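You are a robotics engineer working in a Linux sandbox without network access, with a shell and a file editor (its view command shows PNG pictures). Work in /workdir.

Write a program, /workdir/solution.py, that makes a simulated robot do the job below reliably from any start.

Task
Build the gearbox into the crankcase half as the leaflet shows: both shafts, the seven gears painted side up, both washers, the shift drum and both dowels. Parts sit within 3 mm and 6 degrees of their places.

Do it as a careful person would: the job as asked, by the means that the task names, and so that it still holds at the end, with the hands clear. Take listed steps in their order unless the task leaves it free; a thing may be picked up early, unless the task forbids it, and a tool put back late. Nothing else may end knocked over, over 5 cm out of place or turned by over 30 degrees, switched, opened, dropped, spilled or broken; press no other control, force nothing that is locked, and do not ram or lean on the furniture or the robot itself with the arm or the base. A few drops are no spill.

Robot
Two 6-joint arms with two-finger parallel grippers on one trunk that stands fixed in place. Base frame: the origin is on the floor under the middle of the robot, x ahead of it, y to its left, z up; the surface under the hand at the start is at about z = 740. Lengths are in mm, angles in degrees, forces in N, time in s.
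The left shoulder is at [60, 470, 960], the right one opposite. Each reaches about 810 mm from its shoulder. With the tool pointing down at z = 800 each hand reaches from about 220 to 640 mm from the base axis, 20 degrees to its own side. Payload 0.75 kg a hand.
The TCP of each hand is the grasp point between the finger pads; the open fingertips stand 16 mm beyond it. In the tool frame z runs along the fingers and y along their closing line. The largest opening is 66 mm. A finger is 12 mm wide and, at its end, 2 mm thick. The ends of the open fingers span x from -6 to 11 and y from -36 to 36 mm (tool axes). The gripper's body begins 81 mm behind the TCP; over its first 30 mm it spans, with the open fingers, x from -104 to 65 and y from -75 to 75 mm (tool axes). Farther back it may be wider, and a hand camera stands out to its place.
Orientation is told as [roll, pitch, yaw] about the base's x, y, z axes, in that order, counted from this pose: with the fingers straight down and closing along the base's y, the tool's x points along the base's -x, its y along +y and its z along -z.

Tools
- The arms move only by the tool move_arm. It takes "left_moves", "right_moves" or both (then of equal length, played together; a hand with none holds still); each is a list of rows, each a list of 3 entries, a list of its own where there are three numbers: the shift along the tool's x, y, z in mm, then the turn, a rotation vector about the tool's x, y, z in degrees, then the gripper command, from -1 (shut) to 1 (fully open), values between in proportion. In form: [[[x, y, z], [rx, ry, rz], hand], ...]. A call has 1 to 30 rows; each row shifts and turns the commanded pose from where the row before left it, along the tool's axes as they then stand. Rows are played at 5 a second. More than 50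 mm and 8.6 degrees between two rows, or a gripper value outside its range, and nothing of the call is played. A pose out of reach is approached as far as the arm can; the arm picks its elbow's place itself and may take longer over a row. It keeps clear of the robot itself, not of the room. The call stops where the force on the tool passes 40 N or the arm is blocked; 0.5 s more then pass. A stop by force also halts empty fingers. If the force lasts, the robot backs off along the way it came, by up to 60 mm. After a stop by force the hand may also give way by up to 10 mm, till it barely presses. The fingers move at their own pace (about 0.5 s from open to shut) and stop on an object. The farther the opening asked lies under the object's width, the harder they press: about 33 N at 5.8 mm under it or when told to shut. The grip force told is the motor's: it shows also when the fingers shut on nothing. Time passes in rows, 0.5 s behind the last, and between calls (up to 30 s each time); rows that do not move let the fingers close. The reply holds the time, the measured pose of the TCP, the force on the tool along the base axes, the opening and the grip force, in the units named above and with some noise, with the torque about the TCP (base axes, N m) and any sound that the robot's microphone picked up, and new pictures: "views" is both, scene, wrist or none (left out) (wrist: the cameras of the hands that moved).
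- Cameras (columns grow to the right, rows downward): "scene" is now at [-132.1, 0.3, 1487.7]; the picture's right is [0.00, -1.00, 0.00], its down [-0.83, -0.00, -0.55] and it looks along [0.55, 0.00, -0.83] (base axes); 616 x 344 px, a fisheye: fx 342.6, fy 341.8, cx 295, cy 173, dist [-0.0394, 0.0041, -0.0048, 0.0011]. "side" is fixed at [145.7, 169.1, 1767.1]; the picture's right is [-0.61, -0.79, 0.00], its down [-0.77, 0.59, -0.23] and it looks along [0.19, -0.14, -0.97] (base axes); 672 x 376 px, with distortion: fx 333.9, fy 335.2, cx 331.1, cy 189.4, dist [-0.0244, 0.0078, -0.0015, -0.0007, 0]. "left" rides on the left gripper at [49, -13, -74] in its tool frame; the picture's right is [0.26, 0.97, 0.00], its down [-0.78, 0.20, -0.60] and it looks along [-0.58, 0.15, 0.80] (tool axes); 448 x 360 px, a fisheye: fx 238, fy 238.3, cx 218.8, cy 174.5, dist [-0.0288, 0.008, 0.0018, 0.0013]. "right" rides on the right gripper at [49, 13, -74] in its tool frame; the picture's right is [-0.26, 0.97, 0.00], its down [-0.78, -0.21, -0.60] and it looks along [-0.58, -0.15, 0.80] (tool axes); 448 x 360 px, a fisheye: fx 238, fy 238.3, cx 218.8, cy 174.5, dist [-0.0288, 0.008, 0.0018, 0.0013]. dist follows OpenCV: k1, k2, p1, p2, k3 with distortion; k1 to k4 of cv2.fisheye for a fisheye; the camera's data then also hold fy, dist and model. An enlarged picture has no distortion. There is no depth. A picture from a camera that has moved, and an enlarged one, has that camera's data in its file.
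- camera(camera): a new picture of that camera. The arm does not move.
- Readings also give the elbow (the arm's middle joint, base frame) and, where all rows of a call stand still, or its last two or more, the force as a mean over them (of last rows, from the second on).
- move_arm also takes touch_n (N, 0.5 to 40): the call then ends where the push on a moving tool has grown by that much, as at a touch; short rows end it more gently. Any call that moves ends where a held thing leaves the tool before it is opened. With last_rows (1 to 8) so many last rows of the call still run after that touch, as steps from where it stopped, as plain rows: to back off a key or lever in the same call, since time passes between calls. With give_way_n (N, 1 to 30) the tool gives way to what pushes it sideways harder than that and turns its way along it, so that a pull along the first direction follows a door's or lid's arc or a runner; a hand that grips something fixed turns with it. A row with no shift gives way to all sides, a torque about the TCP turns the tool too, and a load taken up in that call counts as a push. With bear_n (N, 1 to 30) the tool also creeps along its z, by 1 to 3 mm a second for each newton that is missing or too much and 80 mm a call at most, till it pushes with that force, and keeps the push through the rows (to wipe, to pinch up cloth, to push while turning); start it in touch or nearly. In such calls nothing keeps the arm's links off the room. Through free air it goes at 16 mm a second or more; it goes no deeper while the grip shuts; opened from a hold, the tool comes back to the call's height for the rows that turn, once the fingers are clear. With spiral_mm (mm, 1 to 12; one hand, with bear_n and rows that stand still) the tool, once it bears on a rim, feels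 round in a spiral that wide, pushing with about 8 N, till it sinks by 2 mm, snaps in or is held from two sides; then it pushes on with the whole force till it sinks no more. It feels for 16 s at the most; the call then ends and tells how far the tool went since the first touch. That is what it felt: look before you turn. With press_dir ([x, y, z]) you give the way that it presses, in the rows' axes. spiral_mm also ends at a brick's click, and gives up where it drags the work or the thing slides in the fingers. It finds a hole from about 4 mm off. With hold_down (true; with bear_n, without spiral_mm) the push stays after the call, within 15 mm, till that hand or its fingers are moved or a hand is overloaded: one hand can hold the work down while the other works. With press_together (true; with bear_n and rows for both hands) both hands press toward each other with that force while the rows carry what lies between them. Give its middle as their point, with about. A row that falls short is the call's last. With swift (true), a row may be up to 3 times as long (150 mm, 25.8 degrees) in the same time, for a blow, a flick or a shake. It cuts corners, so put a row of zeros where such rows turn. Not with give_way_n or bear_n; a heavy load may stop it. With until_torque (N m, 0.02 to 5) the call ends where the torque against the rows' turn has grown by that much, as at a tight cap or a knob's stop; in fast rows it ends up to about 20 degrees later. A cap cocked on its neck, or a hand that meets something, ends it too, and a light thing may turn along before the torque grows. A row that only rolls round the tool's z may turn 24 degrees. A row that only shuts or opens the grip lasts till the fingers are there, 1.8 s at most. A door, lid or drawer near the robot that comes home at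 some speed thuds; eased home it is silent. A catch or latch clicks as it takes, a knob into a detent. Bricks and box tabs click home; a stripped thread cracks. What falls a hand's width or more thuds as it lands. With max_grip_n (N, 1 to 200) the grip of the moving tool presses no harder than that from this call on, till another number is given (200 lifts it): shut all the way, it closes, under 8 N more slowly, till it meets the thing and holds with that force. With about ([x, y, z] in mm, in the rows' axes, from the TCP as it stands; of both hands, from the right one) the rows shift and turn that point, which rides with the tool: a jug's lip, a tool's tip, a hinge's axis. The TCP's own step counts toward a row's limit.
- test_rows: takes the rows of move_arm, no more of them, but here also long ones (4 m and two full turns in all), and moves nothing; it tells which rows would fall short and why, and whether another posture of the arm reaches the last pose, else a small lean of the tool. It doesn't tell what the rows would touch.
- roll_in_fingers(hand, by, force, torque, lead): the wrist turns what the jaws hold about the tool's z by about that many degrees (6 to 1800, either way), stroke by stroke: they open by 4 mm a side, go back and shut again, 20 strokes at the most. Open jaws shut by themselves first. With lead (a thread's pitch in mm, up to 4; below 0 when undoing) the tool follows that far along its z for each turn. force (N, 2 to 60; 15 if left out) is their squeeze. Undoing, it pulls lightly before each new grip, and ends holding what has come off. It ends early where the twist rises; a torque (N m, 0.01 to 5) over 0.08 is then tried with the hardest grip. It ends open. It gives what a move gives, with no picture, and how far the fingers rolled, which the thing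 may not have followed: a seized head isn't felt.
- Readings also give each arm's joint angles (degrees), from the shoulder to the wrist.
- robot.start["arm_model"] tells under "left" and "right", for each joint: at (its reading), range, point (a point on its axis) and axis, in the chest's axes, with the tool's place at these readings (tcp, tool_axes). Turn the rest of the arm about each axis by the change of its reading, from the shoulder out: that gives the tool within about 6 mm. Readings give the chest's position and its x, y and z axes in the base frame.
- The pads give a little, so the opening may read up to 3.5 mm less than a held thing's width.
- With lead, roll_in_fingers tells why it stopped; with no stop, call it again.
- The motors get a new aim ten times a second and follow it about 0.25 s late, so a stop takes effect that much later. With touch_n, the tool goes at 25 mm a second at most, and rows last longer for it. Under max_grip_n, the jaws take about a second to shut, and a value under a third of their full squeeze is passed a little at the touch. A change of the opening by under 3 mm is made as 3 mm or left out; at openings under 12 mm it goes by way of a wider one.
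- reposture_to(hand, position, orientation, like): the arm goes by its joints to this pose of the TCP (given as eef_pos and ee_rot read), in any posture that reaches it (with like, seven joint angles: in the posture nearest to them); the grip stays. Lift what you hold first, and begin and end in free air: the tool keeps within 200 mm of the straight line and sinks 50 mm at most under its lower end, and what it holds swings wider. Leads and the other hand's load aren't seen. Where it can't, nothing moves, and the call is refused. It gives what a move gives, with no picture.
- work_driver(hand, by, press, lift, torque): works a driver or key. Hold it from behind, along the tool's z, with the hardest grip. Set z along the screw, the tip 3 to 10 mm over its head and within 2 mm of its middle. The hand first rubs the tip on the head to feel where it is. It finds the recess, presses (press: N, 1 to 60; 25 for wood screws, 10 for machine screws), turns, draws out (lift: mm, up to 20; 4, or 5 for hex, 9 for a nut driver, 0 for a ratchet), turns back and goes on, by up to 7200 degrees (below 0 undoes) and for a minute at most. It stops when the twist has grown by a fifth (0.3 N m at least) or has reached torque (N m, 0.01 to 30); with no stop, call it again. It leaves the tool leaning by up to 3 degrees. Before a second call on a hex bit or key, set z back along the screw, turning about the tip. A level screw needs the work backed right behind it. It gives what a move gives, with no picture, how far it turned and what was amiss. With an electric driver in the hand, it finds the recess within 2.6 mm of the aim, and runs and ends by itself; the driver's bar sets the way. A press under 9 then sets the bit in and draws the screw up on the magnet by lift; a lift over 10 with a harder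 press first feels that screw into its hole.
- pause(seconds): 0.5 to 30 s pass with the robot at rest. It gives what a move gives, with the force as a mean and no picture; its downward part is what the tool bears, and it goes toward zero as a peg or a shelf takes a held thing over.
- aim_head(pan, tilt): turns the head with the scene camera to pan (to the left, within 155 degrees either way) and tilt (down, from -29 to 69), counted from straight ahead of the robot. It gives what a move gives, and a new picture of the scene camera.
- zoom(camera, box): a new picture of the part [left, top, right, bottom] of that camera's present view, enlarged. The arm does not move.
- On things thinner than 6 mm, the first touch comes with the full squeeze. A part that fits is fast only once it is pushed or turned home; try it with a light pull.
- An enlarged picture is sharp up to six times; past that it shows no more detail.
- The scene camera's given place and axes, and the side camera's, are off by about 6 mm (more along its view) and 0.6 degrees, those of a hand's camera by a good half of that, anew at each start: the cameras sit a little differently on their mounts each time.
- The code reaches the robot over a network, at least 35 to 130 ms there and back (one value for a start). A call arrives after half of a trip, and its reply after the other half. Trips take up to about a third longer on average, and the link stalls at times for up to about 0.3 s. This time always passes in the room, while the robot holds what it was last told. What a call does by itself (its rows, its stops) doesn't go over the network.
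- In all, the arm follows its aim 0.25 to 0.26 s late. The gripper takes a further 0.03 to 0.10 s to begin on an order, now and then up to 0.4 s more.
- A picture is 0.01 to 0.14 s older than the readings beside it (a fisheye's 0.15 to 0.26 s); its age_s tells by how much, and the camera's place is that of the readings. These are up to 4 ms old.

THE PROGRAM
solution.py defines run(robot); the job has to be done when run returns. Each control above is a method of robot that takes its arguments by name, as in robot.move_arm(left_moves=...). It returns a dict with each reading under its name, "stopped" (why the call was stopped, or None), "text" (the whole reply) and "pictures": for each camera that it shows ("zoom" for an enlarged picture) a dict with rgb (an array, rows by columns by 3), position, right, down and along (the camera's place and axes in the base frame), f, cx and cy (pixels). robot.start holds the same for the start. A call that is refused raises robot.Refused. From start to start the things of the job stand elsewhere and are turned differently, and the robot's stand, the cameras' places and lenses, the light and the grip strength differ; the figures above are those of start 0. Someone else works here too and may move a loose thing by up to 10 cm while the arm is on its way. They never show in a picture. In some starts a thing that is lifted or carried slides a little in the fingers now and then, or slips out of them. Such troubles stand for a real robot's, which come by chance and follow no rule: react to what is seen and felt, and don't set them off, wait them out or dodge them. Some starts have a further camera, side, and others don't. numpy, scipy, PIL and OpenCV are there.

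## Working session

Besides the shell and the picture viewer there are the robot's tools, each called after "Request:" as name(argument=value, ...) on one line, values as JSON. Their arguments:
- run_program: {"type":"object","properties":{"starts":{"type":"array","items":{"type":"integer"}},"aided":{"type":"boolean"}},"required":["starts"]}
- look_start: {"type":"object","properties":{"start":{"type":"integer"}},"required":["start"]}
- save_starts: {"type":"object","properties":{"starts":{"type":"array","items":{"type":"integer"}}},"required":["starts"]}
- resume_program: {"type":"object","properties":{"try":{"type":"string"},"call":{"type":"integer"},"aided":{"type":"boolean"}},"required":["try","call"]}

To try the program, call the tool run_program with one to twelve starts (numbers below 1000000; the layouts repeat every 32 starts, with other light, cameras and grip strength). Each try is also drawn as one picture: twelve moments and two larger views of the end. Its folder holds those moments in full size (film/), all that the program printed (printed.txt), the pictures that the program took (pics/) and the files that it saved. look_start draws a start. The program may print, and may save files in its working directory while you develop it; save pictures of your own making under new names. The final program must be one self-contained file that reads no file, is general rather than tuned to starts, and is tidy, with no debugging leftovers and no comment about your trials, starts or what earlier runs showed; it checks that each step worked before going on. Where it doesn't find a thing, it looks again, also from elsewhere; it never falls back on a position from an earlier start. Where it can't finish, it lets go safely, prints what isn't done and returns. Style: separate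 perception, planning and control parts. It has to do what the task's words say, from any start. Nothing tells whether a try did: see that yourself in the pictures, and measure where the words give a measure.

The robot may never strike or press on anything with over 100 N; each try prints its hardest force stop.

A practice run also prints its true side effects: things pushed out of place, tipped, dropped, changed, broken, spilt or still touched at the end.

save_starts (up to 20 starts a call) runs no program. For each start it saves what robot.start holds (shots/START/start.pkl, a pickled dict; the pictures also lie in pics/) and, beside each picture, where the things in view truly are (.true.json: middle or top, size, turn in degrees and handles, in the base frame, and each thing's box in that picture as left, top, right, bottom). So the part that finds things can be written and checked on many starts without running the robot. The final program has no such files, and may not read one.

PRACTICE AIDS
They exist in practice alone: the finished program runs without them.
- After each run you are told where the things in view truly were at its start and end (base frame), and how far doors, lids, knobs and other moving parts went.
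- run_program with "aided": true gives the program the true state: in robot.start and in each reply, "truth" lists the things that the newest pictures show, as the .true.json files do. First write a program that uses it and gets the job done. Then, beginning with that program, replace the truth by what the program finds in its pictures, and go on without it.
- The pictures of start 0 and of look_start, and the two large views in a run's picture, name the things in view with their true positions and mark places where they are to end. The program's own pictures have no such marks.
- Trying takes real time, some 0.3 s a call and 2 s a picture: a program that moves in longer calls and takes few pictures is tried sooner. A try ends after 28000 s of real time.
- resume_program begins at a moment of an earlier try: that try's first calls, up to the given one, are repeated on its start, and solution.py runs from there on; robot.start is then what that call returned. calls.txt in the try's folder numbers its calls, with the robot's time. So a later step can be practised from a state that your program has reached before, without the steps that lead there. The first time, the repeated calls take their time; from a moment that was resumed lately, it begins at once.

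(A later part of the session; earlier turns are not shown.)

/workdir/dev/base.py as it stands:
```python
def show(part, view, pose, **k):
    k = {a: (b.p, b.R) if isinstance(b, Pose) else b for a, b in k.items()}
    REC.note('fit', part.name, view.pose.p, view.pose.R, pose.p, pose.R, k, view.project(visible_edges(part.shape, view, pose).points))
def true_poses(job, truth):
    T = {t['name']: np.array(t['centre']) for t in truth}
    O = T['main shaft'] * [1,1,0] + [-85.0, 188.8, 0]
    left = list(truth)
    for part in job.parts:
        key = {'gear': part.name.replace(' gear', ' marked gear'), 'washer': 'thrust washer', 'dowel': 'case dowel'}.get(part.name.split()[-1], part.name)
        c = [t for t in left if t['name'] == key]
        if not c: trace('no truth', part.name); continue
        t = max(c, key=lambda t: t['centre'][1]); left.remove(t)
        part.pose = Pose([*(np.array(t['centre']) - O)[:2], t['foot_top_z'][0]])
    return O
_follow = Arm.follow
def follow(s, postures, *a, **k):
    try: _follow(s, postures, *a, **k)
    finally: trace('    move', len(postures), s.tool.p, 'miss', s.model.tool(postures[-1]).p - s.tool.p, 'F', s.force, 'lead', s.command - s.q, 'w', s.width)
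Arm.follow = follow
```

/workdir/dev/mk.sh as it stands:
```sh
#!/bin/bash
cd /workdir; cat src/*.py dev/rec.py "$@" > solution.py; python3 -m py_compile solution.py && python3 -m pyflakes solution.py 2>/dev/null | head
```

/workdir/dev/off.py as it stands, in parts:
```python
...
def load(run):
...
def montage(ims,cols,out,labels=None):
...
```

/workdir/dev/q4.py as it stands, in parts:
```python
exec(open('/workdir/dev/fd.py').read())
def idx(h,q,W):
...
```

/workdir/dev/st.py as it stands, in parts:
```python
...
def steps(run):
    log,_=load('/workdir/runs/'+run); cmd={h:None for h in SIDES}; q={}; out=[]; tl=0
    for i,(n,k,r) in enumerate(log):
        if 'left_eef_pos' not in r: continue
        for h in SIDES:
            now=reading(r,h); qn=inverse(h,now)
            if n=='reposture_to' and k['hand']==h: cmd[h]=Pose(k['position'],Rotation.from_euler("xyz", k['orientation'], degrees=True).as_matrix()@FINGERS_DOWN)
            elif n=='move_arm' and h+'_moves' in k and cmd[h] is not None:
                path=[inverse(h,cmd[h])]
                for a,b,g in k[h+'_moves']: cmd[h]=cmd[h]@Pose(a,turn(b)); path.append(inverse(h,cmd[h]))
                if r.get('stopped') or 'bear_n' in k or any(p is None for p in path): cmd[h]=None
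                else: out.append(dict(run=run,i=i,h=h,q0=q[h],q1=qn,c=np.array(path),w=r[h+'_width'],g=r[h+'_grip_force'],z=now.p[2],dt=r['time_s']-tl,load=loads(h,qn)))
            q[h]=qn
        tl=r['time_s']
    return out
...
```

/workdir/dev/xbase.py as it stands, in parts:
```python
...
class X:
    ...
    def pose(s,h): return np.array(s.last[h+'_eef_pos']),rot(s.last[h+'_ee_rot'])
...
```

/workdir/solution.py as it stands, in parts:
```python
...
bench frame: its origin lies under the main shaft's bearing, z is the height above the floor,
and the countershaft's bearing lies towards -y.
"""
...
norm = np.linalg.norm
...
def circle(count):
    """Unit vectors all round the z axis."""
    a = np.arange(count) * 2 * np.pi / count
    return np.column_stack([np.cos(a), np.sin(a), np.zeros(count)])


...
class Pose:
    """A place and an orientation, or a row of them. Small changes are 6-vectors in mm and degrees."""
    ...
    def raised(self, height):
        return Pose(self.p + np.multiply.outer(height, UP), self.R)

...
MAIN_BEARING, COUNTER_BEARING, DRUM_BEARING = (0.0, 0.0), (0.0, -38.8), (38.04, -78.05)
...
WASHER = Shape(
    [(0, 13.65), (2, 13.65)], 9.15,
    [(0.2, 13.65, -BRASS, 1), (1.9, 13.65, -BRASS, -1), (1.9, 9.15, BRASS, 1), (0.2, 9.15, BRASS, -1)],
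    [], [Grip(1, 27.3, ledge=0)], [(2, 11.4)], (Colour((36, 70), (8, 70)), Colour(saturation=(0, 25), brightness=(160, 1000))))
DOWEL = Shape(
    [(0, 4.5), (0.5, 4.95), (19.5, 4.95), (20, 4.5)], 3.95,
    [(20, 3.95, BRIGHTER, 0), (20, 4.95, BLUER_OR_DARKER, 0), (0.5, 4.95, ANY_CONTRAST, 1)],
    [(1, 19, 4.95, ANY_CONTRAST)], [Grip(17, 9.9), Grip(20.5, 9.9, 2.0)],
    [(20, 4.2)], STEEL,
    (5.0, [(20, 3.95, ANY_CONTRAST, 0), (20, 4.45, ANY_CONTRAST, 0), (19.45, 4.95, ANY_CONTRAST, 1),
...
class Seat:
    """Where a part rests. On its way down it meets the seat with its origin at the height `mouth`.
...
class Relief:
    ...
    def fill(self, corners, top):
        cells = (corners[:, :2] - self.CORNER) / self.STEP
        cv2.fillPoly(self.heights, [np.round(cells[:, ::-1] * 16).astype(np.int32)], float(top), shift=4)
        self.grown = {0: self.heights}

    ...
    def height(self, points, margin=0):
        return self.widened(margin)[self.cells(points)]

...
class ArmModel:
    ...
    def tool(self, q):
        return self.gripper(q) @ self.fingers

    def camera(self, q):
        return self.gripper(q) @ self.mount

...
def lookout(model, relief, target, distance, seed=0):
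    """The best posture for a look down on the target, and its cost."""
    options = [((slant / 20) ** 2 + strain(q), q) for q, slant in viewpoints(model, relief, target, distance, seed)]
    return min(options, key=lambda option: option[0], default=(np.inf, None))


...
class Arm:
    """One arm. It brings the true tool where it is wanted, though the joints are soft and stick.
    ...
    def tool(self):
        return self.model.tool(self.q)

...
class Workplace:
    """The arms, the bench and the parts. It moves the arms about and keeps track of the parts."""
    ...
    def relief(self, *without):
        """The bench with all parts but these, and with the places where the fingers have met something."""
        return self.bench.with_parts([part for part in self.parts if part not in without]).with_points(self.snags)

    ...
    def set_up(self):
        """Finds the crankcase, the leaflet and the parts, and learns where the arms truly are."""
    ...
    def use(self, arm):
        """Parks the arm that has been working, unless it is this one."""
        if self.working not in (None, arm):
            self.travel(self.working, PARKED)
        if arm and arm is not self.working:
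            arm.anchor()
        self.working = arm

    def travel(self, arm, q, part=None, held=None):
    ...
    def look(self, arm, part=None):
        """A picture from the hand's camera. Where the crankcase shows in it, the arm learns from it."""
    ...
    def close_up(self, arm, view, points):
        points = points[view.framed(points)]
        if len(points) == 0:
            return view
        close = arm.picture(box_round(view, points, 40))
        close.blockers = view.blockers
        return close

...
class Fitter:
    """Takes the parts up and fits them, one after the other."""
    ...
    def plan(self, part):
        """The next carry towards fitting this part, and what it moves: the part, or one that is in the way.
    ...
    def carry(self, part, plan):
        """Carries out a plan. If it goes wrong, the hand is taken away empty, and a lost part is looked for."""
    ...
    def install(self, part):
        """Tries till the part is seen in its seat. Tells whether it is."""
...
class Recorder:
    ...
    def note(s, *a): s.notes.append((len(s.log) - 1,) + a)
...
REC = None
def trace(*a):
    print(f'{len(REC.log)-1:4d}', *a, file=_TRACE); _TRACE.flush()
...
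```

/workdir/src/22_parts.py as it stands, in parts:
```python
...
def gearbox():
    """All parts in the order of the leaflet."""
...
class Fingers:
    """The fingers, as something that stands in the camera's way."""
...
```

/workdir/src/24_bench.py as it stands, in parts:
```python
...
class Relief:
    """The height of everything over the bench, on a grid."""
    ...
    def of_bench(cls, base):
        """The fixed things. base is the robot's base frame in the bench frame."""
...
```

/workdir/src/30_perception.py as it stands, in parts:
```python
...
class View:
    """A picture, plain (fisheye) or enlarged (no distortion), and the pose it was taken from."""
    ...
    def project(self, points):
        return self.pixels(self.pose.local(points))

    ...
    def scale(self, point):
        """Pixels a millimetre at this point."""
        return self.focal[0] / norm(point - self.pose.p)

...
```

View /workdir/view/pics.png

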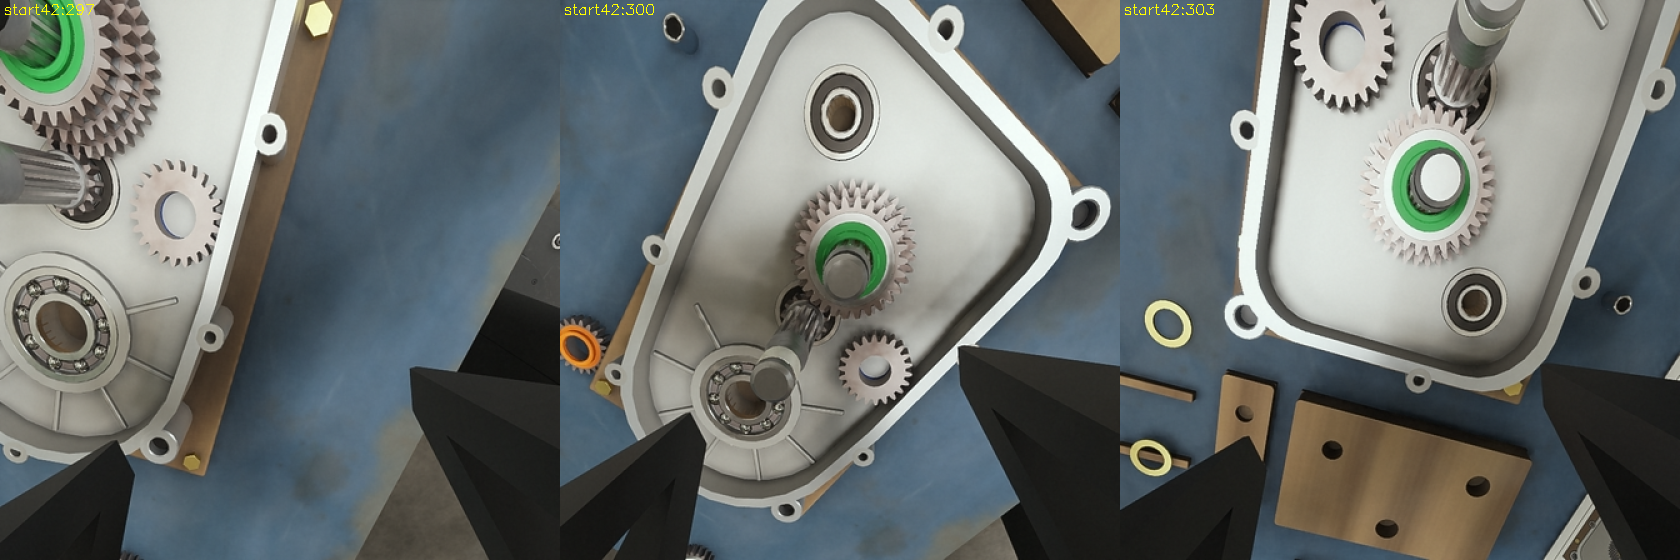

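```bash
cd /workdir && cat dev/sub.py && cat > dev/drop1.py <<'EOF'
# practice only: lets parts go on their way, and records where they land
_rng = None
_state = dict(mode=None, rows=None, dropped=False)
_send = Arm.send
def _let_fall(arm):
    w = arm.held_width; arm.opening = w + 4.5
    _send_raw(arm, [arm.command] * 3); arm.opening = 0; _state['dropped'] = True; _state['mode'] = None
    arm.held_width = w; _send(arm, [arm.command] * 4)
def _send_raw(arm, commands):
    w, arm.held_width = arm.held_width, None
    try: _send(arm, commands)
    finally: arm.held_width = w
def send(arm, commands, **options):
    mode = _state['mode']
    if arm.held_width is None or mode is None: return _send(arm, commands, **options)
    if mode[0] == 'way' and len(commands) > 8:
        k = max(1, int(mode[1] * (len(commands) - 2)))
        _send(arm, commands[:k]); trace('DROP way', mode, arm.tool.p); _let_fall(arm); return _send(arm, commands[k:])
    if mode[0] == 'hover' and _state.get('travelled'):
        if _state['rows'] <= 0: trace('DROP hover', mode, arm.tool.p); _let_fall(arm)
        _state['rows'] -= 1
    if len(commands) > 8: _state['travelled'] = True
    return _send(arm, commands, **options)
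Arm.send = send
_picture = Arm.picture
def picture(arm, box=None):
    view = _picture(arm, box); view.call, view.arm = len(REC.log) - 1, arm
    return view
Arm.picture = picture
def _key(part): return {'gear': part.name.replace(' gear', ' marked gear'), 'washer': 'thrust washer', 'dowel': 'case dowel'}.get(part.name.split()[-1], part.name)
def _note_view(place, part, view, kind):
    REC.note('dview', part.name, kind, view.call, view.pose.p, view.pose.R, view.arm.balance if view.arm else place.scene_balance,
             (view.arm.tool.p, view.arm.tool.R, view.arm.width) if view.arm else None)
def survey(place, part, O):
    """pictures of a dropped part, and its truth"""
    def truth():
        c = [t for t in REC.truth if t['name'] == _key(part) and all(p.pose is None or norm(np.array(t['centre']) - O - p.middle) > 8 for p in place.parts if p.shape is part.shape)]
        return c[0] if c else None
    t = None
    for target, dist in ((part.last_seen * [1, 1, 0] + [0, 0, 775], 250), (None, 220), (None, 150)):
        if target is None:
            if t is None:
                place.use(None); REC.camera(camera='scene'); t = truth()
            if t is None: break
            target = np.array(t['centre']) - O
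        options = [(*lookout(arm.model, place.relief(), target, dist, int(_rng.integers(1000))), arm) for arm in place.arms.values()]
        _, q, arm = min(options, key=lambda option: option[0] + 3 * (option[2] is not place.working))
        if q is None: continue
        place.use(arm); place.travel(arm, q)
        view = place.look(arm); t = truth() or t
        close = place.close_up(arm, view, target + circle(12) * (105 if dist > 200 else 45)); _note_view(place, part, close, dist)
    REC.note('dtruth', part.name, t, O, part.last_seen, [(p.name, p.pose.p, p.pose.R, p.fitted) for p in place.parts if p.pose is not None], place.bench_base.p, place.bench_base.R)
    trace('LANDED', part.name, None if t is None else ((np.array(t['centre']) - O).round(), t['tilt'], t['foot_top_z']), 'from', part.last_seen.round())
    return t
def main(robot):
    global _rng
    place = Workplace(robot); _rng = np.random.default_rng(int(abs(robot.start['left_eef_pos'][0]) * 1000))
    T = {t['name']: np.array(t['centre']) for t in robot.start['truth']}
    fb = place.find_bench
    def find_bench():
        place.bench_base = fb(); return place.bench_base
    place.find_bench = find_bench
    place.set_up(); fitter = Fitter(place)
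    O = T['main shaft'] * [1, 1, 0] + [-85.0, 188.8, 0] if 'main shaft' in T else T['countershaft'] * [1, 1, 0] + [-35, 238.8, 0]
    for part in place.parts:
        for k in range(0 if part.shape.length > 100 else 2):
            if part.pose is None: break
            u = _rng.random(); _state.update(dropped=False, travelled=False, rows=int(_rng.integers(0, 3)))
            _state['mode'] = ('way', _rng.uniform(0.1, 0.7)) if u < 0.4 else ('way', _rng.uniform(0.7, 1)) if u < 0.75 else ('hover',)
            try: fitter.carry(*fitter.plan(part))
            except Trouble as trouble: trace('T', trouble)
            _state['mode'] = None
            lost = [p for p in place.parts if p.pose is None and p.last_seen is not None and not getattr(p, 'gone', False)]
            if not _state['dropped'] or not lost: break
            p = lost[0]; t = survey(place, p, O)
            m = None if t is None else np.array(t['centre']) - O
            if t is not None and (t['tilt'] < 3 or (t['tilt'] > 177 and p.shape in (WASHER, DOWEL))):
                p.pose = Pose([*m[:2], t['foot_top_z'][0]])
                if p.seat.carrier and norm(m[:2] - p.seat.pose.p[:2]) < 3: p.fitted = True; break
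                if p.seat.carrier and min(norm(m[:2] - b) for b in (MAIN_BEARING, COUNTER_BEARING)) < 3: trace('WRONG SHAFT')
            else:
                p.gone = True; p.last_seen = None
                if t is not None:
                    place.bench.fill(circle(16) * max(p.shape.radius, p.shape.length / 2) * 0.8 + m, max(t['foot_top_z'][1] - 3, float(place.bench.height(m))))
                if p is part: break
        if getattr(part, 'gone', False) or not (part.fitted or fitter.install(part)):
            trace('SKIP', part.name); part.gone = True; part.last_seen = None
            if part.shape.length > 100: break
            for later in place.parts[place.parts.index(part) + 1:]:
                if part.seat.carrier and later.seat.carrier is part.seat.carrier:
                    later.seat = Seat(later.seat.pose.raised(-15.25), later.seat.mouth, later.seat.carrier)
EOF
dev/mk.sh dev/base.py dev/drop1.py; tail -3 solution.py
```

```text
def sub(f,a,b,n=1):
    f='/workdir/src/'+f if '/' not in f else f
    s=open(f).read(); assert a in s,(f,a); open(f,'w').write(s.replace(a,b) if n==0 else s.replace(a,b,n))
def cut(f,start,end,new):
    """replaces from start up to (not including) end"""
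    f='/workdir/src/'+f; s=open(f).read(); i=s.index(start); j=s.index(end,i+1) if end else len(s)
    open(f,'w').write(s[:i]+new+s[j:])
            for later in place.parts[place.parts.index(part) + 1:]:
                if part.seat.carrier and later.seat.carrier is part.seat.carrier:
                    later.seat = Seat(later.seat.pose.raised(-15.25), later.seat.mouth, later.seat.carrier)
```

Request:
run_program(starts=[1,3,8,13], aided=true)

```text
start 1: the program ran to its end; ended at 1227 s after 767 calls; force stops 0; side effects: none; picture: runs/021_start1/film.png
truly, at the start (base frame, mm): main shaft middle [550.0, -255.0, 803.0], turned 90.0 degrees; countershaft middle [500.0, -305.0, 795.0], turned 90.0 degrees; red marked gear middle [462.0, 121.0, 748.0], turned -79.0 degrees; yellow marked gear middle [328.0, 109.0, 748.0], turned -32.0 degrees; green marked gear middle [370.0, 182.0, 748.0], turned 90.0 degrees; blue marked gear middle [309.0, 191.0, 748.0], turned -179.0 degrees; white marked gear middle [289.0, -84.0, 748.0], turned -163.0 degrees; orange marked gear middle [323.0, -148.0, 748.0], turned -132.0 degrees; purple marked gear middle [354.0, -46.0, 748.0], turned 154.0 degrees; thrust washer middle [330.0, -205.0, 741.0], turned 86.0 degrees; case dowel middle [400.0, -379.0, 750.0], turned -113.0 degrees; thrust washer middle [294.0, -334.0, 741.0], turned 77.0 degrees; case dowel middle [283.0, 27.0, 750.0], turned 176.0 degrees; shift drum middle [605.0, -339.0, 785.0], turned -180.0 degrees; red bullet plug middle [302.0, -436.0, 746.0], turned 0.0 degrees; yellow bullet plug middle [374.0, -436.0, 746.0], turned 0.0 degrees
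truly, at the end (base frame, mm): main shaft middle [465.0, -64.0, 825.0], turned 106.0 degrees; countershaft middle [465.0, -105.0, 817.0], turned 149.0 degrees; red marked gear middle [465.0, -105.0, 792.0], turned -22.0 degrees; yellow marked gear middle [465.0, -105.0, 807.0], turned -20.0 degrees; green marked gear middle [464.0, -105.0, 823.0], turned -177.0 degrees; blue marked gear middle [465.0, -105.0, 838.0], turned 54.0 degrees; white marked gear middle [465.0, -65.0, 808.0], turned -108.0 degrees; orange marked gear middle [419.0, -85.0, 787.0], turned -75.0 degrees; purple marked gear middle [465.0, -64.0, 823.0], turned -132.0 degrees; thrust washer middle [464.0, -105.0, 846.0], turned 171.0 degrees; case dowel middle [404.0, -261.0, 755.0], turned 0.0 degrees; thrust washer middle [465.0, -63.0, 831.0], turned 55.0 degrees; case dowel middle [299.0, 16.0, 745.0], turned -128.0 degrees; shift drum middle [517.0, -110.0, 798.0], turned -177.0 degrees; yellow bullet plug middle [374.0, -436.0, 746.0], turned 0.0 degrees; red bullet plug middle [302.0, -436.0, 746.0], turned 0.0 degrees
calls 768 real 1143 cpu 192

start 3: the program ran to its end; ended at 1822 s after 1203 calls; force stops 0; side effects: gb white on the floor; picture: runs/021_start3/film.png
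truly, at the start (base frame, mm): main shaft middle [550.0, -55.0, 803.0], turned 90.0 degrees; countershaft middle [500.0, -105.0, 795.0], turned 90.0 degrees; red marked gear middle [502.0, 333.0, 748.0], turned 24.0 degrees; yellow marked gear middle [357.0, 316.0, 748.0], turned -147.0 degrees; green marked gear middle [297.0, 399.0, 748.0], turned -131.0 degrees; blue marked gear middle [428.0, 352.0, 748.0], turned 105.0 degrees; white marked gear middle [344.0, 15.0, 748.0], turned 175.0 degrees; orange marked gear middle [273.0, 303.0, 748.0], turned -88.0 degrees; purple marked gear middle [308.0, 241.0, 748.0], turned 16.0 degrees; thrust washer middle [335.0, -53.0, 748.0], turned 100.0 degrees; case dowel middle [271.0, -20.0, 750.0], turned 27.0 degrees; thrust washer middle [283.0, -99.0, 741.0], turned 96.0 degrees; shift drum middle [302.0, 113.0, 785.0], turned -6.0 degrees; yellow bullet plug middle [374.0, -236.0, 746.0], turned 0.0 degrees; red bullet plug middle [302.0, -236.0, 746.0], turned 0.0 degrees; white bullet plug middle [338.0, -266.0, 746.0], turned 0.0 degrees
truly, at the end (base frame, mm): main shaft middle [465.0, 136.0, 825.0], turned -170.0 degrees; countershaft middle [465.0, 95.0, 817.0], turned 83.0 degrees; red marked gear middle [465.0, 95.0, 793.0], turned 163.0 degrees; yellow marked gear middle [465.0, 95.0, 808.0], turned -66.0 degrees; green marked gear middle [465.0, 95.0, 823.0], turned 162.0 degrees; blue marked gear middle [465.0, 95.0, 838.0], turned 46.0 degrees; white marked gear middle [761.0, 602.0, 14.0], turned 172.0 degrees; orange marked gear middle [465.0, 136.0, 816.0], turned 177.0 degrees; purple marked gear middle [465.0, 136.0, 831.0], turned 68.0 degrees; thrust washer middle [465.0, 95.0, 847.0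], turned 93.0 degrees; case dowel middle [441.0, 245.0, 785.0], turned -46.0 degrees; thrust washer middle [465.0, 137.0, 839.0], turned 31.0 degrees; shift drum middle [503.0, 56.0, 813.0], turned -6.0 degrees; gearbox leaflet middle [752.0, 175.0, 873.0], turned -93.0 degrees; white bullet plug middle [338.0, -266.0, 746.0], turned 0.0 degrees; green bullet plug middle [410.0, -286.0, 746.0], turned 0.0 degrees
orange gear: it is not in its seat
orange gear: it is nowhere to be seen
purple gear: it is not in its seat
purple gear: it is nowhere to be seen
main shaft's washer: it is not where it was seen
main shaft's washer: it is nowhere to be seen
calls 1204 real 1861 cpu 364

start 8: the program ran to its end; ended at 1228 s after 737 calls; force stops 0; side effects: none; picture: runs/021_start8/film.png
truly, at the start (base frame, mm): main shaft middle [600.0, -305.0, 803.0], turned 90.0 degrees; countershaft middle [550.0, -355.0, 795.0], turned 90.0 degrees; red marked gear middle [429.0, 126.0, 748.0], turned -73.0 degrees; yellow marked gear middle [619.0, 68.0, 748.0], turned -120.0 degrees; green marked gear middle [531.0, 112.0, 748.0], turned 106.0 degrees; blue marked gear middle [388.0, 27.0, 748.0], turned 83.0 degrees; white marked gear middle [325.0, 86.0, 748.0], turned -146.0 degrees; orange marked gear middle [389.0, -52.0, 748.0], turned 117.0 degrees; purple marked gear middle [344.0, 162.0, 748.0], turned 67.0 degrees; thrust washer middle [363.0, -283.0, 741.0], turned 98.0 degrees; case dowel middle [461.0, -357.0, 750.0], turned -148.0 degrees; thrust washer middle [374.0, -220.0, 741.0], turned 112.0 degrees; case dowel middle [362.0, -126.0, 750.0], turned 10.0 degrees; shift drum middle [374.0, -430.0, 785.0], turned -83.0 degrees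; yellow bullet plug middle [424.0, -486.0, 746.0], turned 0.0 degrees; red bullet plug middle [352.0, -486.0, 746.0], turned 0.0 degrees
truly, at the end (base frame, mm): main shaft middle [515.0, -116.0, 825.0], turned 119.0 degrees; countershaft middle [515.0, -155.0, 817.0], turned 163.0 degrees; red marked gear middle [515.0, -155.0, 792.0], turned -104.0 degrees; yellow marked gear middle [515.0, -155.0, 808.0], turned -140.0 degrees; green marked gear middle [515.0, -155.0, 823.0], turned 61.0 degrees; blue marked gear middle [471.0, -83.0, 788.0], turned 117.0 degrees; white marked gear middle [515.0, -116.0, 808.0], turned -119.0 degrees; orange marked gear middle [479.0, -117.0, 787.0], turned 1.0 degrees; purple marked gear middle [549.0, -73.0, 790.0], turned 136.0 degrees; thrust washer middle [515.0, -155.0, 831.0], turned 69.0 degrees; case dowel middle [465.0, -317.0, 745.0], turned 5.0 degrees; thrust washer middle [467.0, -148.0, 781.0], turned 18.0 degrees; case dowel middle [449.0, -20.0, 812.0], turned 10.0 degrees; shift drum middle [413.0, -422.0, 758.0], turned 177.0 degrees; yellow bullet plug middle [424.0, -486.0, 746.0], turned 0.0 degrees; green bullet plug middle [460.0, -536.0, 746.0], turned 0.0 degrees
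main shaft's washer: there is no way to take it
right dowel: it is nowhere to be seen
calls 738 real 1220 cpu 291

start 13: the program ran to its end; ended at 2379 s after 1618 calls; force stops 0; side effects: none; picture: runs/021_start13/film.png
truly, at the start (base frame, mm): main shaft middle [550.0, -155.0, 803.0], turned 90.0 degrees; countershaft middle [500.0, -205.0, 795.0], turned 90.0 degrees; red marked gear middle [551.0, 264.0, 748.0], turned 59.0 degrees; yellow marked gear middle [462.0, 293.0, 748.0], turned -174.0 degrees; green marked gear middle [331.0, 173.0, 748.0], turned 101.0 degrees; blue marked gear middle [372.0, 267.0, 748.0], turned 96.0 degrees; white marked gear middle [329.0, 86.0, 748.0], turned 37.0 degrees; orange marked gear middle [452.0, 207.0, 748.0], turned 164.0 degrees; purple marked gear middle [323.0, 25.0, 748.0], turned -95.0 degrees; thrust washer middle [297.0, -147.0, 745.0], turned 82.0 degrees; case dowel middle [302.0, -65.0, 750.0], turned -108.0 degrees; thrust washer middle [312.0, -224.0, 741.0], turned 103.0 degrees; case dowel middle [368.0, -260.0, 750.0], turned 20.0 degrees; shift drum middle [480.0, -256.0, 785.0], turned 167.0 degrees; red bullet plug middle [302.0, -336.0, 746.0], turned 0.0 degrees; yellow bullet plug middle [374.0, -336.0, 746.0], turned 0.0 degrees
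truly, at the end (base frame, mm): main shaft middle [465.0, 36.0, 825.0], turned 162.0 degrees; countershaft middle [465.0, -5.0, 817.0], turned 99.0 degrees; red marked gear middle [465.0, -5.0, 793.0], turned 145.0 degrees; yellow marked gear middle [465.0, -5.0, 808.0], turned 137.0 degrees; green marked gear middle [465.0, -5.0, 823.0], turned 167.0 degrees; blue marked gear middle [465.0, -5.0, 838.0], turned 36.0 degrees; white marked gear middle [363.0, 25.0, 755.0], turned 19.0 degrees; orange marked gear middle [465.0, 35.0, 816.0], turned 38.0 degrees; purple marked gear middle [465.0, 36.0, 831.0], turned -121.0 degrees; thrust washer middle [465.0, 37.0, 840.0], turned 179.0 degrees; case dowel middle [332.0, 54.0, 745.0], turned 170.0 degrees; thrust washer middle [465.0, -5.0, 846.0], turned 88.0 degrees; case dowel middle [393.0, -184.0, 760.0], turned 24.0 degrees; shift drum middle [511.0, -44.0, 808.0], turned 15.0 degrees; red bullet plug middle [302.0, -336.0, 746.0], turned 0.0 degrees; yellow bullet plug middle [374.0, -336.0, 746.0], turned 0.0 degrees
purple gear: it is not where it was seen
purple gear: it is nowhere to be seen
main shaft's washer: it is not in its seat
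main shaft's washer: it cannot be taken as planned
main shaft's washer: it cannot be taken as planned
main shaft's washer: it is not in its seat
main shaft's washer: it is nowhere to be seen
calls 1619 real 2405 cpu 436
```

```bash
cd /workdir; for s in 1 3 8 13; do echo == $s; grep -A1000 "" runs/021_start$s/trace.txt | grep "DROP\|LANDED\|SKIP\|WRONG" | sed 's/np.float64//' | awk '/DROP/{d=$3" "$4$5; sub(/.*\[/,"[",$0); at=$0; next}{print $0, substr(d,1,18)}' | cut -c1-150; done
```

```text
== 1
 158 LANDED red gear (array([  0., -39., 793.]), 0, [785.0, 800.0]) from [ -2. -38. 887.] hover ('hover',)[
 187 LANDED yellow gear (array([-53.,  90., 810.]), 0, [802.0, 817.0]) from [-52.  91. 829.] way ('way',0.48579
 210 LANDED yellow gear (array([  0., -38., 808.]), 0, [800.0, 815.0]) from [  0. -38. 913.] way ('way',0.91251
 241 LANDED green gear (array([-130.,   78.,  748.]), 0, [740.0, 755.0]) from [-132.   79.  762.] hover ('hover',)[-
 267 LANDED green gear (array([-44.,  -1., 788.]), 0, [780.0, 795.0]) from [-10. -28. 909.] way ('way',0.91320
 326 LANDED blue gear (array([-128.,   78.,  748.]), 0, [740.0, 755.0]) from [-128.   79.  769.] hover ('hover',)[-
 353 LANDED blue gear (array([-45., -20., 788.]), 0, [780.0, 795.0]) from [-17. -17. 911.] way ('way',0.86833
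 410 LANDED white gear (array([-66.,  17., 810.]), 0, [802.0, 817.0]) from [-66.  17. 848.] way ('way',0.65980
 441 LANDED white gear (array([  0.,   0., 808.]), 0, [800.0, 815.0]) from [ -1.   1. 903.] hover ('hover',)[
 466 LANDED orange gear (array([-46., -19., 787.]), 180, [780.0, 795.0]) from [-64. -23. 853.] way ('way',0.67515
 466 SKIP orange gear way ('way',0.67515
 567 LANDED countershaft's washer (array([-102.,  -91.,  741.]), 180, [740.0, 742.0]) from [-70. -85. 826.] way ('way',0.58863
 595 LANDED countershaft's washer (array([-15., -89., 781.]), 0, [780.0, 782.0]) from [-15. -88. 862.] way ('way',0.78624
 654 LANDED main shaft's washer (array([-16., -92., 781.]), 0, [780.0, 782.0]) from [-17. -86. 854.] way ('way',0.29320
 686 LANDED main shaft's washer (array([  1.,   2., 831.]), 2, [830.0, 833.0]) from [  2.   4. 912.] hover ('hover',)[
 711 LANDED shift drum (array([ 52., -44., 798.]), 92, [778.0, 819.0]) from [ 58. -97. 880.] way ('way',0.79631
 711 SKIP shift drum way ('way',0.79631
 738 LANDED left dowel (array([-166.,   82.,  745.]), 90, [738.0, 752.0]) from [-184.   95.  831.] way ('way',0.39209
 738 SKIP left dowel way ('way',0.39209
 767 LANDED right dowel (array([ -61., -195.,  755.]), 90, [750.0, 760.0]) from [ -61. -133.  836.] way ('way',0.93441
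 767 SKIP right dowel way ('way',0.93441
== 3
 171 LANDED red gear (array([  0., -39., 793.]), 0, [785.0, 800.0]) from [ -0. -39. 899.] hover ('hover',)[
 199 LANDED yellow gear (array([  0., -39., 808.]), 0, [800.0, 815.0]) from [ -1. -40. 897.] hover ('hover',)[
 223 LANDED green gear (array([-169.,  267.,  748.]), 0, [740.0, 755.0]) from [-169.  267.  824.] way ('way',0.16720
 251 LANDED green gear (array([-102.,  219.,  748.]), 0, [740.0, 755.0]) from [-102.  217.  824.] way ('way',0.33952
 315 LANDED blue gear (array([  0., -39., 838.]), 0, [830.0, 845.0]) from [ -2. -39. 889.] hover ('hover',)[
 333 LANDED white gear (array([296., 468.,  14.]), 90, [-6.0, 33.0]) from [-80. -89. 823.] way ('way',0.47234
 333 SKIP white gear way ('way',0.47234
 695 SKIP orange gear way ('way',0.47234
 721 LANDED purple gear (array([-42.,   7., 788.]), 0, [780.0, 795.0]) from [-56.  35. 874.] way ('way',0.69467
 744 LANDED purple gear (array([-39.,   5., 788.]), 0, [780.0, 795.0]) from [-38.   5. 911.] way ('way',0.57553
 836 SKIP purple gear way ('way',0.57553
 868 LANDED countershaft's washer (array([  0., -39., 846.]), 2, [845.0, 848.0]) from [  2. -39. 880.] hover ('hover',)[
 898 LANDED main shaft's washer (array([-122., -117.,  741.]), 0, [740.0, 742.0]) from [-120. -116.  807.] way ('way',0.87789
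 928 LANDED main shaft's washer (array([-122., -115.,  741.]), 0, [740.0, 742.0]) from [-121. -115.  784.] way ('way',0.16409
1028 SKIP main shaft's washer way ('way',0.16409
1056 LANDED shift drum (array([ 38., -78., 813.]), 0, [768.0, 859.0]) from [ 40. -79. 853.] hover ('hover',)[
1085 LANDED shift drum (array([ 38., -78., 813.]), 0, [768.0, 859.0]) from [ 42. -80. 868.] way ('way',0.35243
1153 LANDED left dowel (array([-71.,  37., 812.]), 0, [802.0, 822.0]) from [-71.  39. 837.] way ('way',0.85396
1180 LANDED left dowel (array([-24., 111., 785.]), 90, [778.0, 792.0]) from [-64. 106. 828.] hover ('hover',)[-
1180 SKIP left dowel hover ('hover',)[-
1203 LANDED right dowel (array([-24., 111., 785.]), 90, [778.0, 792.0]) from [ 26. -60. 893.] way ('way',0.63549
1203 SKIP right dowel way ('way',0.63549
== 8
 157 LANDED red gear (array([-86., 198., 748.]), 0, [740.0, 755.0]) from [-85. 199. 782.] way ('way',0.94884
 186 LANDED red gear (array([  0.,   0., 808.]), 0, [800.0, 815.0]) from [  1.   1. 913.] way ('way',0.85716
 186 WRONG SHAFT way ('way',0.85716
 251 LANDED yellow gear (array([ 62., 191., 748.]), 0, [740.0, 755.0]) from [ 62. 190. 828.] way ('way',0.34795
 274 LANDED yellow gear (array([ 21., 181., 748.]), 0, [740.0, 755.0]) from [ 23. 182. 828.] way ('way',0.44738
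 362 LANDED green gear (array([-30., 210., 748.]), 0, [740.0, 755.0]) from [-31. 210. 827.] way ('way',0.52242
 387 LANDED green gear (array([-75., 201., 748.]), 0, [740.0, 755.0]) from [-74. 201. 824.] way ('way',0.62905
 451 LANDED blue gear (array([-51.,  31., 798.]), 50, [774.0, 821.0]) from [-18.  10. 910.] way ('way',0.80825
 451 SKIP blue gear way ('way',0.80825
 481 LANDED white gear (array([  0.,   0., 808.]), 0, [800.0, 815.0]) from [ -0.   1. 903.] hover ('hover',)[
 506 LANDED orange gear (array([-36.,  -1., 787.]), 180, [780.0, 795.0]) from [ -5.   4. 915.] way ('way',0.98494
 506 SKIP orange gear way ('way',0.98494
 534 LANDED purple gear (array([-114.,  142.,  748.]), 0, [740.0, 755.0]) from [-127.  138.  825.] way ('way',0.65924
 562 LANDED purple gear (array([ 34.,  43., 790.]), 162, [775.0, 805.0]) from [-14.  26. 911.] way ('way',0.91718
 562 SKIP purple gear way ('way',0.91718
 631 LANDED main shaft's washer (array([-48., -32., 781.]), 180, [780.0, 782.0]) from [-30. -22. 909.] way ('way',0.88035
 631 SKIP main shaft's washer way ('way',0.88035
 659 LANDED shift drum (array([-102., -306.,  758.]), 90, [740.0, 776.0]) from [ -50. -251.  878.] way ('way',0.45936
 659 SKIP shift drum way ('way',0.45936
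 684 LANDED left dowel (array([ -50., -201.,  745.]), 90, [738.0, 752.0]) from [-68.  96. 839.] way ('way',0.94816
 684 SKIP left dowel way ('way',0.94816
 737 SKIP right dowel way ('way',0.94816
== 13
 205 LANDED yellow gear (array([  0., -39., 808.]), 0, [800.0, 815.0]) from [ -2. -39. 885.] hover ('hover',)[
 233 LANDED green gear (array([-42.,  -7., 788.]), 0, [780.0, 795.0]) from [ -3. -29. 912.] way ('way',0.91971
 260 LANDED green gear (array([  0., -39., 823.]), 0, [815.0, 830.0]) from [ -1. -40. 908.] way ('way',0.95328
 285 LANDED blue gear (array([  7.,  89., 793.]), 0, [785.0, 800.0]) from [ 14.  51. 891.] way ('way',0.72905
 310 LANDED blue gear (array([  0., -39., 838.]), 0, [830.0, 845.0]) from [  0. -41. 910.] way ('way',0.91468
 334 LANDED white gear (array([-102.,   -9.,  755.]), 54, [735.0, 775.0]) from [-19.  -1. 910.] way ('way',0.91988
 334 SKIP white gear way ('way',0.91988
 359 LANDED orange gear (array([-16., 175., 748.]), 0, [740.0, 755.0]) from [-13. 173. 817.] way ('way',0.29567
 383 LANDED orange gear (array([-20., 175., 748.]), 0, [740.0, 755.0]) from [-17. 175. 809.] way ('way',0.21113
 825 SKIP orange gear way ('way',0.21113
 848 LANDED purple gear (array([-142.,   -6.,  748.]), 0, [740.0, 755.0]) from [-142.   -7.  771.] way ('way',0.12049
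 875 LANDED purple gear (array([-42., -86., 788.]), 0, [780.0, 795.0]) from [ -1.   1. 914.] hover ('hover',)[
1204 SKIP purple gear hover ('hover',)[
1236 LANDED countershaft's washer (array([-141., -151.,  741.]), 0, [740.0, 742.0]) from [-142. -151.  821.] way ('way',0.31808
1262 LANDED countershaft's washer (array([-103., -110.,  741.]), 0, [740.0, 742.0]) from [-103. -114.  824.] way ('way',0.44652
1323 LANDED main shaft's washer (array([-154.,  -40.,  741.]), 0, [740.0, 742.0]) from [-153.  -40.  807.] way ('way',0.89885
1512 SKIP main shaft's washer way ('way',0.89885
1538 LANDED shift drum (array([ 38., -78., 813.]), 0, [768.0, 859.0]) from [ 38. -76. 870.] hover ('hover',)[
1564 LANDED shift drum (array([ 46., -78., 808.]), 68, [768.0, 848.0]) from [ 38. -72. 871.] way ('way',0.22591
1564 SKIP shift drum way ('way',0.22591
1590 LANDED left dowel (array([-133.,   20.,  745.]), 90, [740.0, 750.0]) from [-82.  17. 836.] way ('way',0.74374
1590 SKIP left dowel way ('way',0.74374
1618 LANDED right dowel (array([-133.,   20.,  745.]), 90, [740.0, 750.0]) from [ -73. -219.  830.] way ('way',0.61092
1618 SKIP right dowel way ('way',0.61092
```

```bash
cd /workdir && cat > dev/dd.py <<'EOF'
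"""drop data"""
exec(open('/workdir/dev/fd.py').read())
def drops(pat='021'):
    out=[]
    for d in sorted(sum((glob.glob(f'/workdir/runs/{p}_*') for p in pat.split(',')),[])):
        log,notes=load(d); views=[]
        for n in notes:
            if n[1]=='dview': views.append(n)
            if n[1]=='dtruth':
                _,_,name,t,O,last,known,bp,bR=n
                out.append(dict(run=d[-10:].split('start')[1],call=n[0],name=name,t=t,mid=None if t is None else np.array(t['centre'])-O,last=last,known=known,base=Pose(bp,bR),log=log,vn=views)); views=[]
    return out
def scene_of(D):
    bench=Relief.of_bench(D['base']); parts=gearbox(); K={k[0]:k for k in D['known']}
    for p in parts:
        if p.name in K: p.pose=Pose(K[p.name][1],K[p.name][2]); p.fitted=K[p.name][3]
    part=[p for p in parts if p.name==D['name']][0]; views=[]
    for _,_,_,kind,call,p,R,bal,tool in D['vn']:
        views.append(View(picture(D['log'],call),Pose(p,R),bal,[Fingers(Pose(tool[0],tool[1]),tool[2]),bench,*parts]))
    return bench,parts,part,views
def crop(v,m,r,label,S=220):
    c=v.project(m); r=r*v.scale(m); M=np.array([[S/2/r,0,S/2-c[0]*S/2/r],[0,S/2/r,S/2-c[1]*S/2/r]])
    im=np.clip(cv2.warpAffine(v.rgb,M,(S,S),flags=cv2.INTER_CUBIC),0,255).astype(np.uint8); cv2.putText(im,label,(3,14),0,0.45,(255,255,0),1); return im
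EOF
cat > dev/d1.py <<'EOF'
exec(open('/workdir/dev/dd.py').read())
ims=[]
for D in drops():
    if D['t'] is None or D['mid'][2]<700: continue
    if D['t']['tilt']>3 and not ('washer' in D['name'] and D['mid'][2]<750) or 775<D['mid'][2]<815 and abs(D['mid'][0])>3:
        bench,parts,part,views=scene_of(D)
        for v in views[-2:]: ims.append(crop(v,D['mid'],max(part.shape.length/2,part.shape.radius)+22,f"{D['run']}:{D['call']} {D['name'][:9]} {D['t']['tilt']}",200))
montage(ims,10,'d1.png'); print(len(ims))
EOF
OMP_NUM_THREADS=1 python3 dev/d1.py
```

```text
62
```

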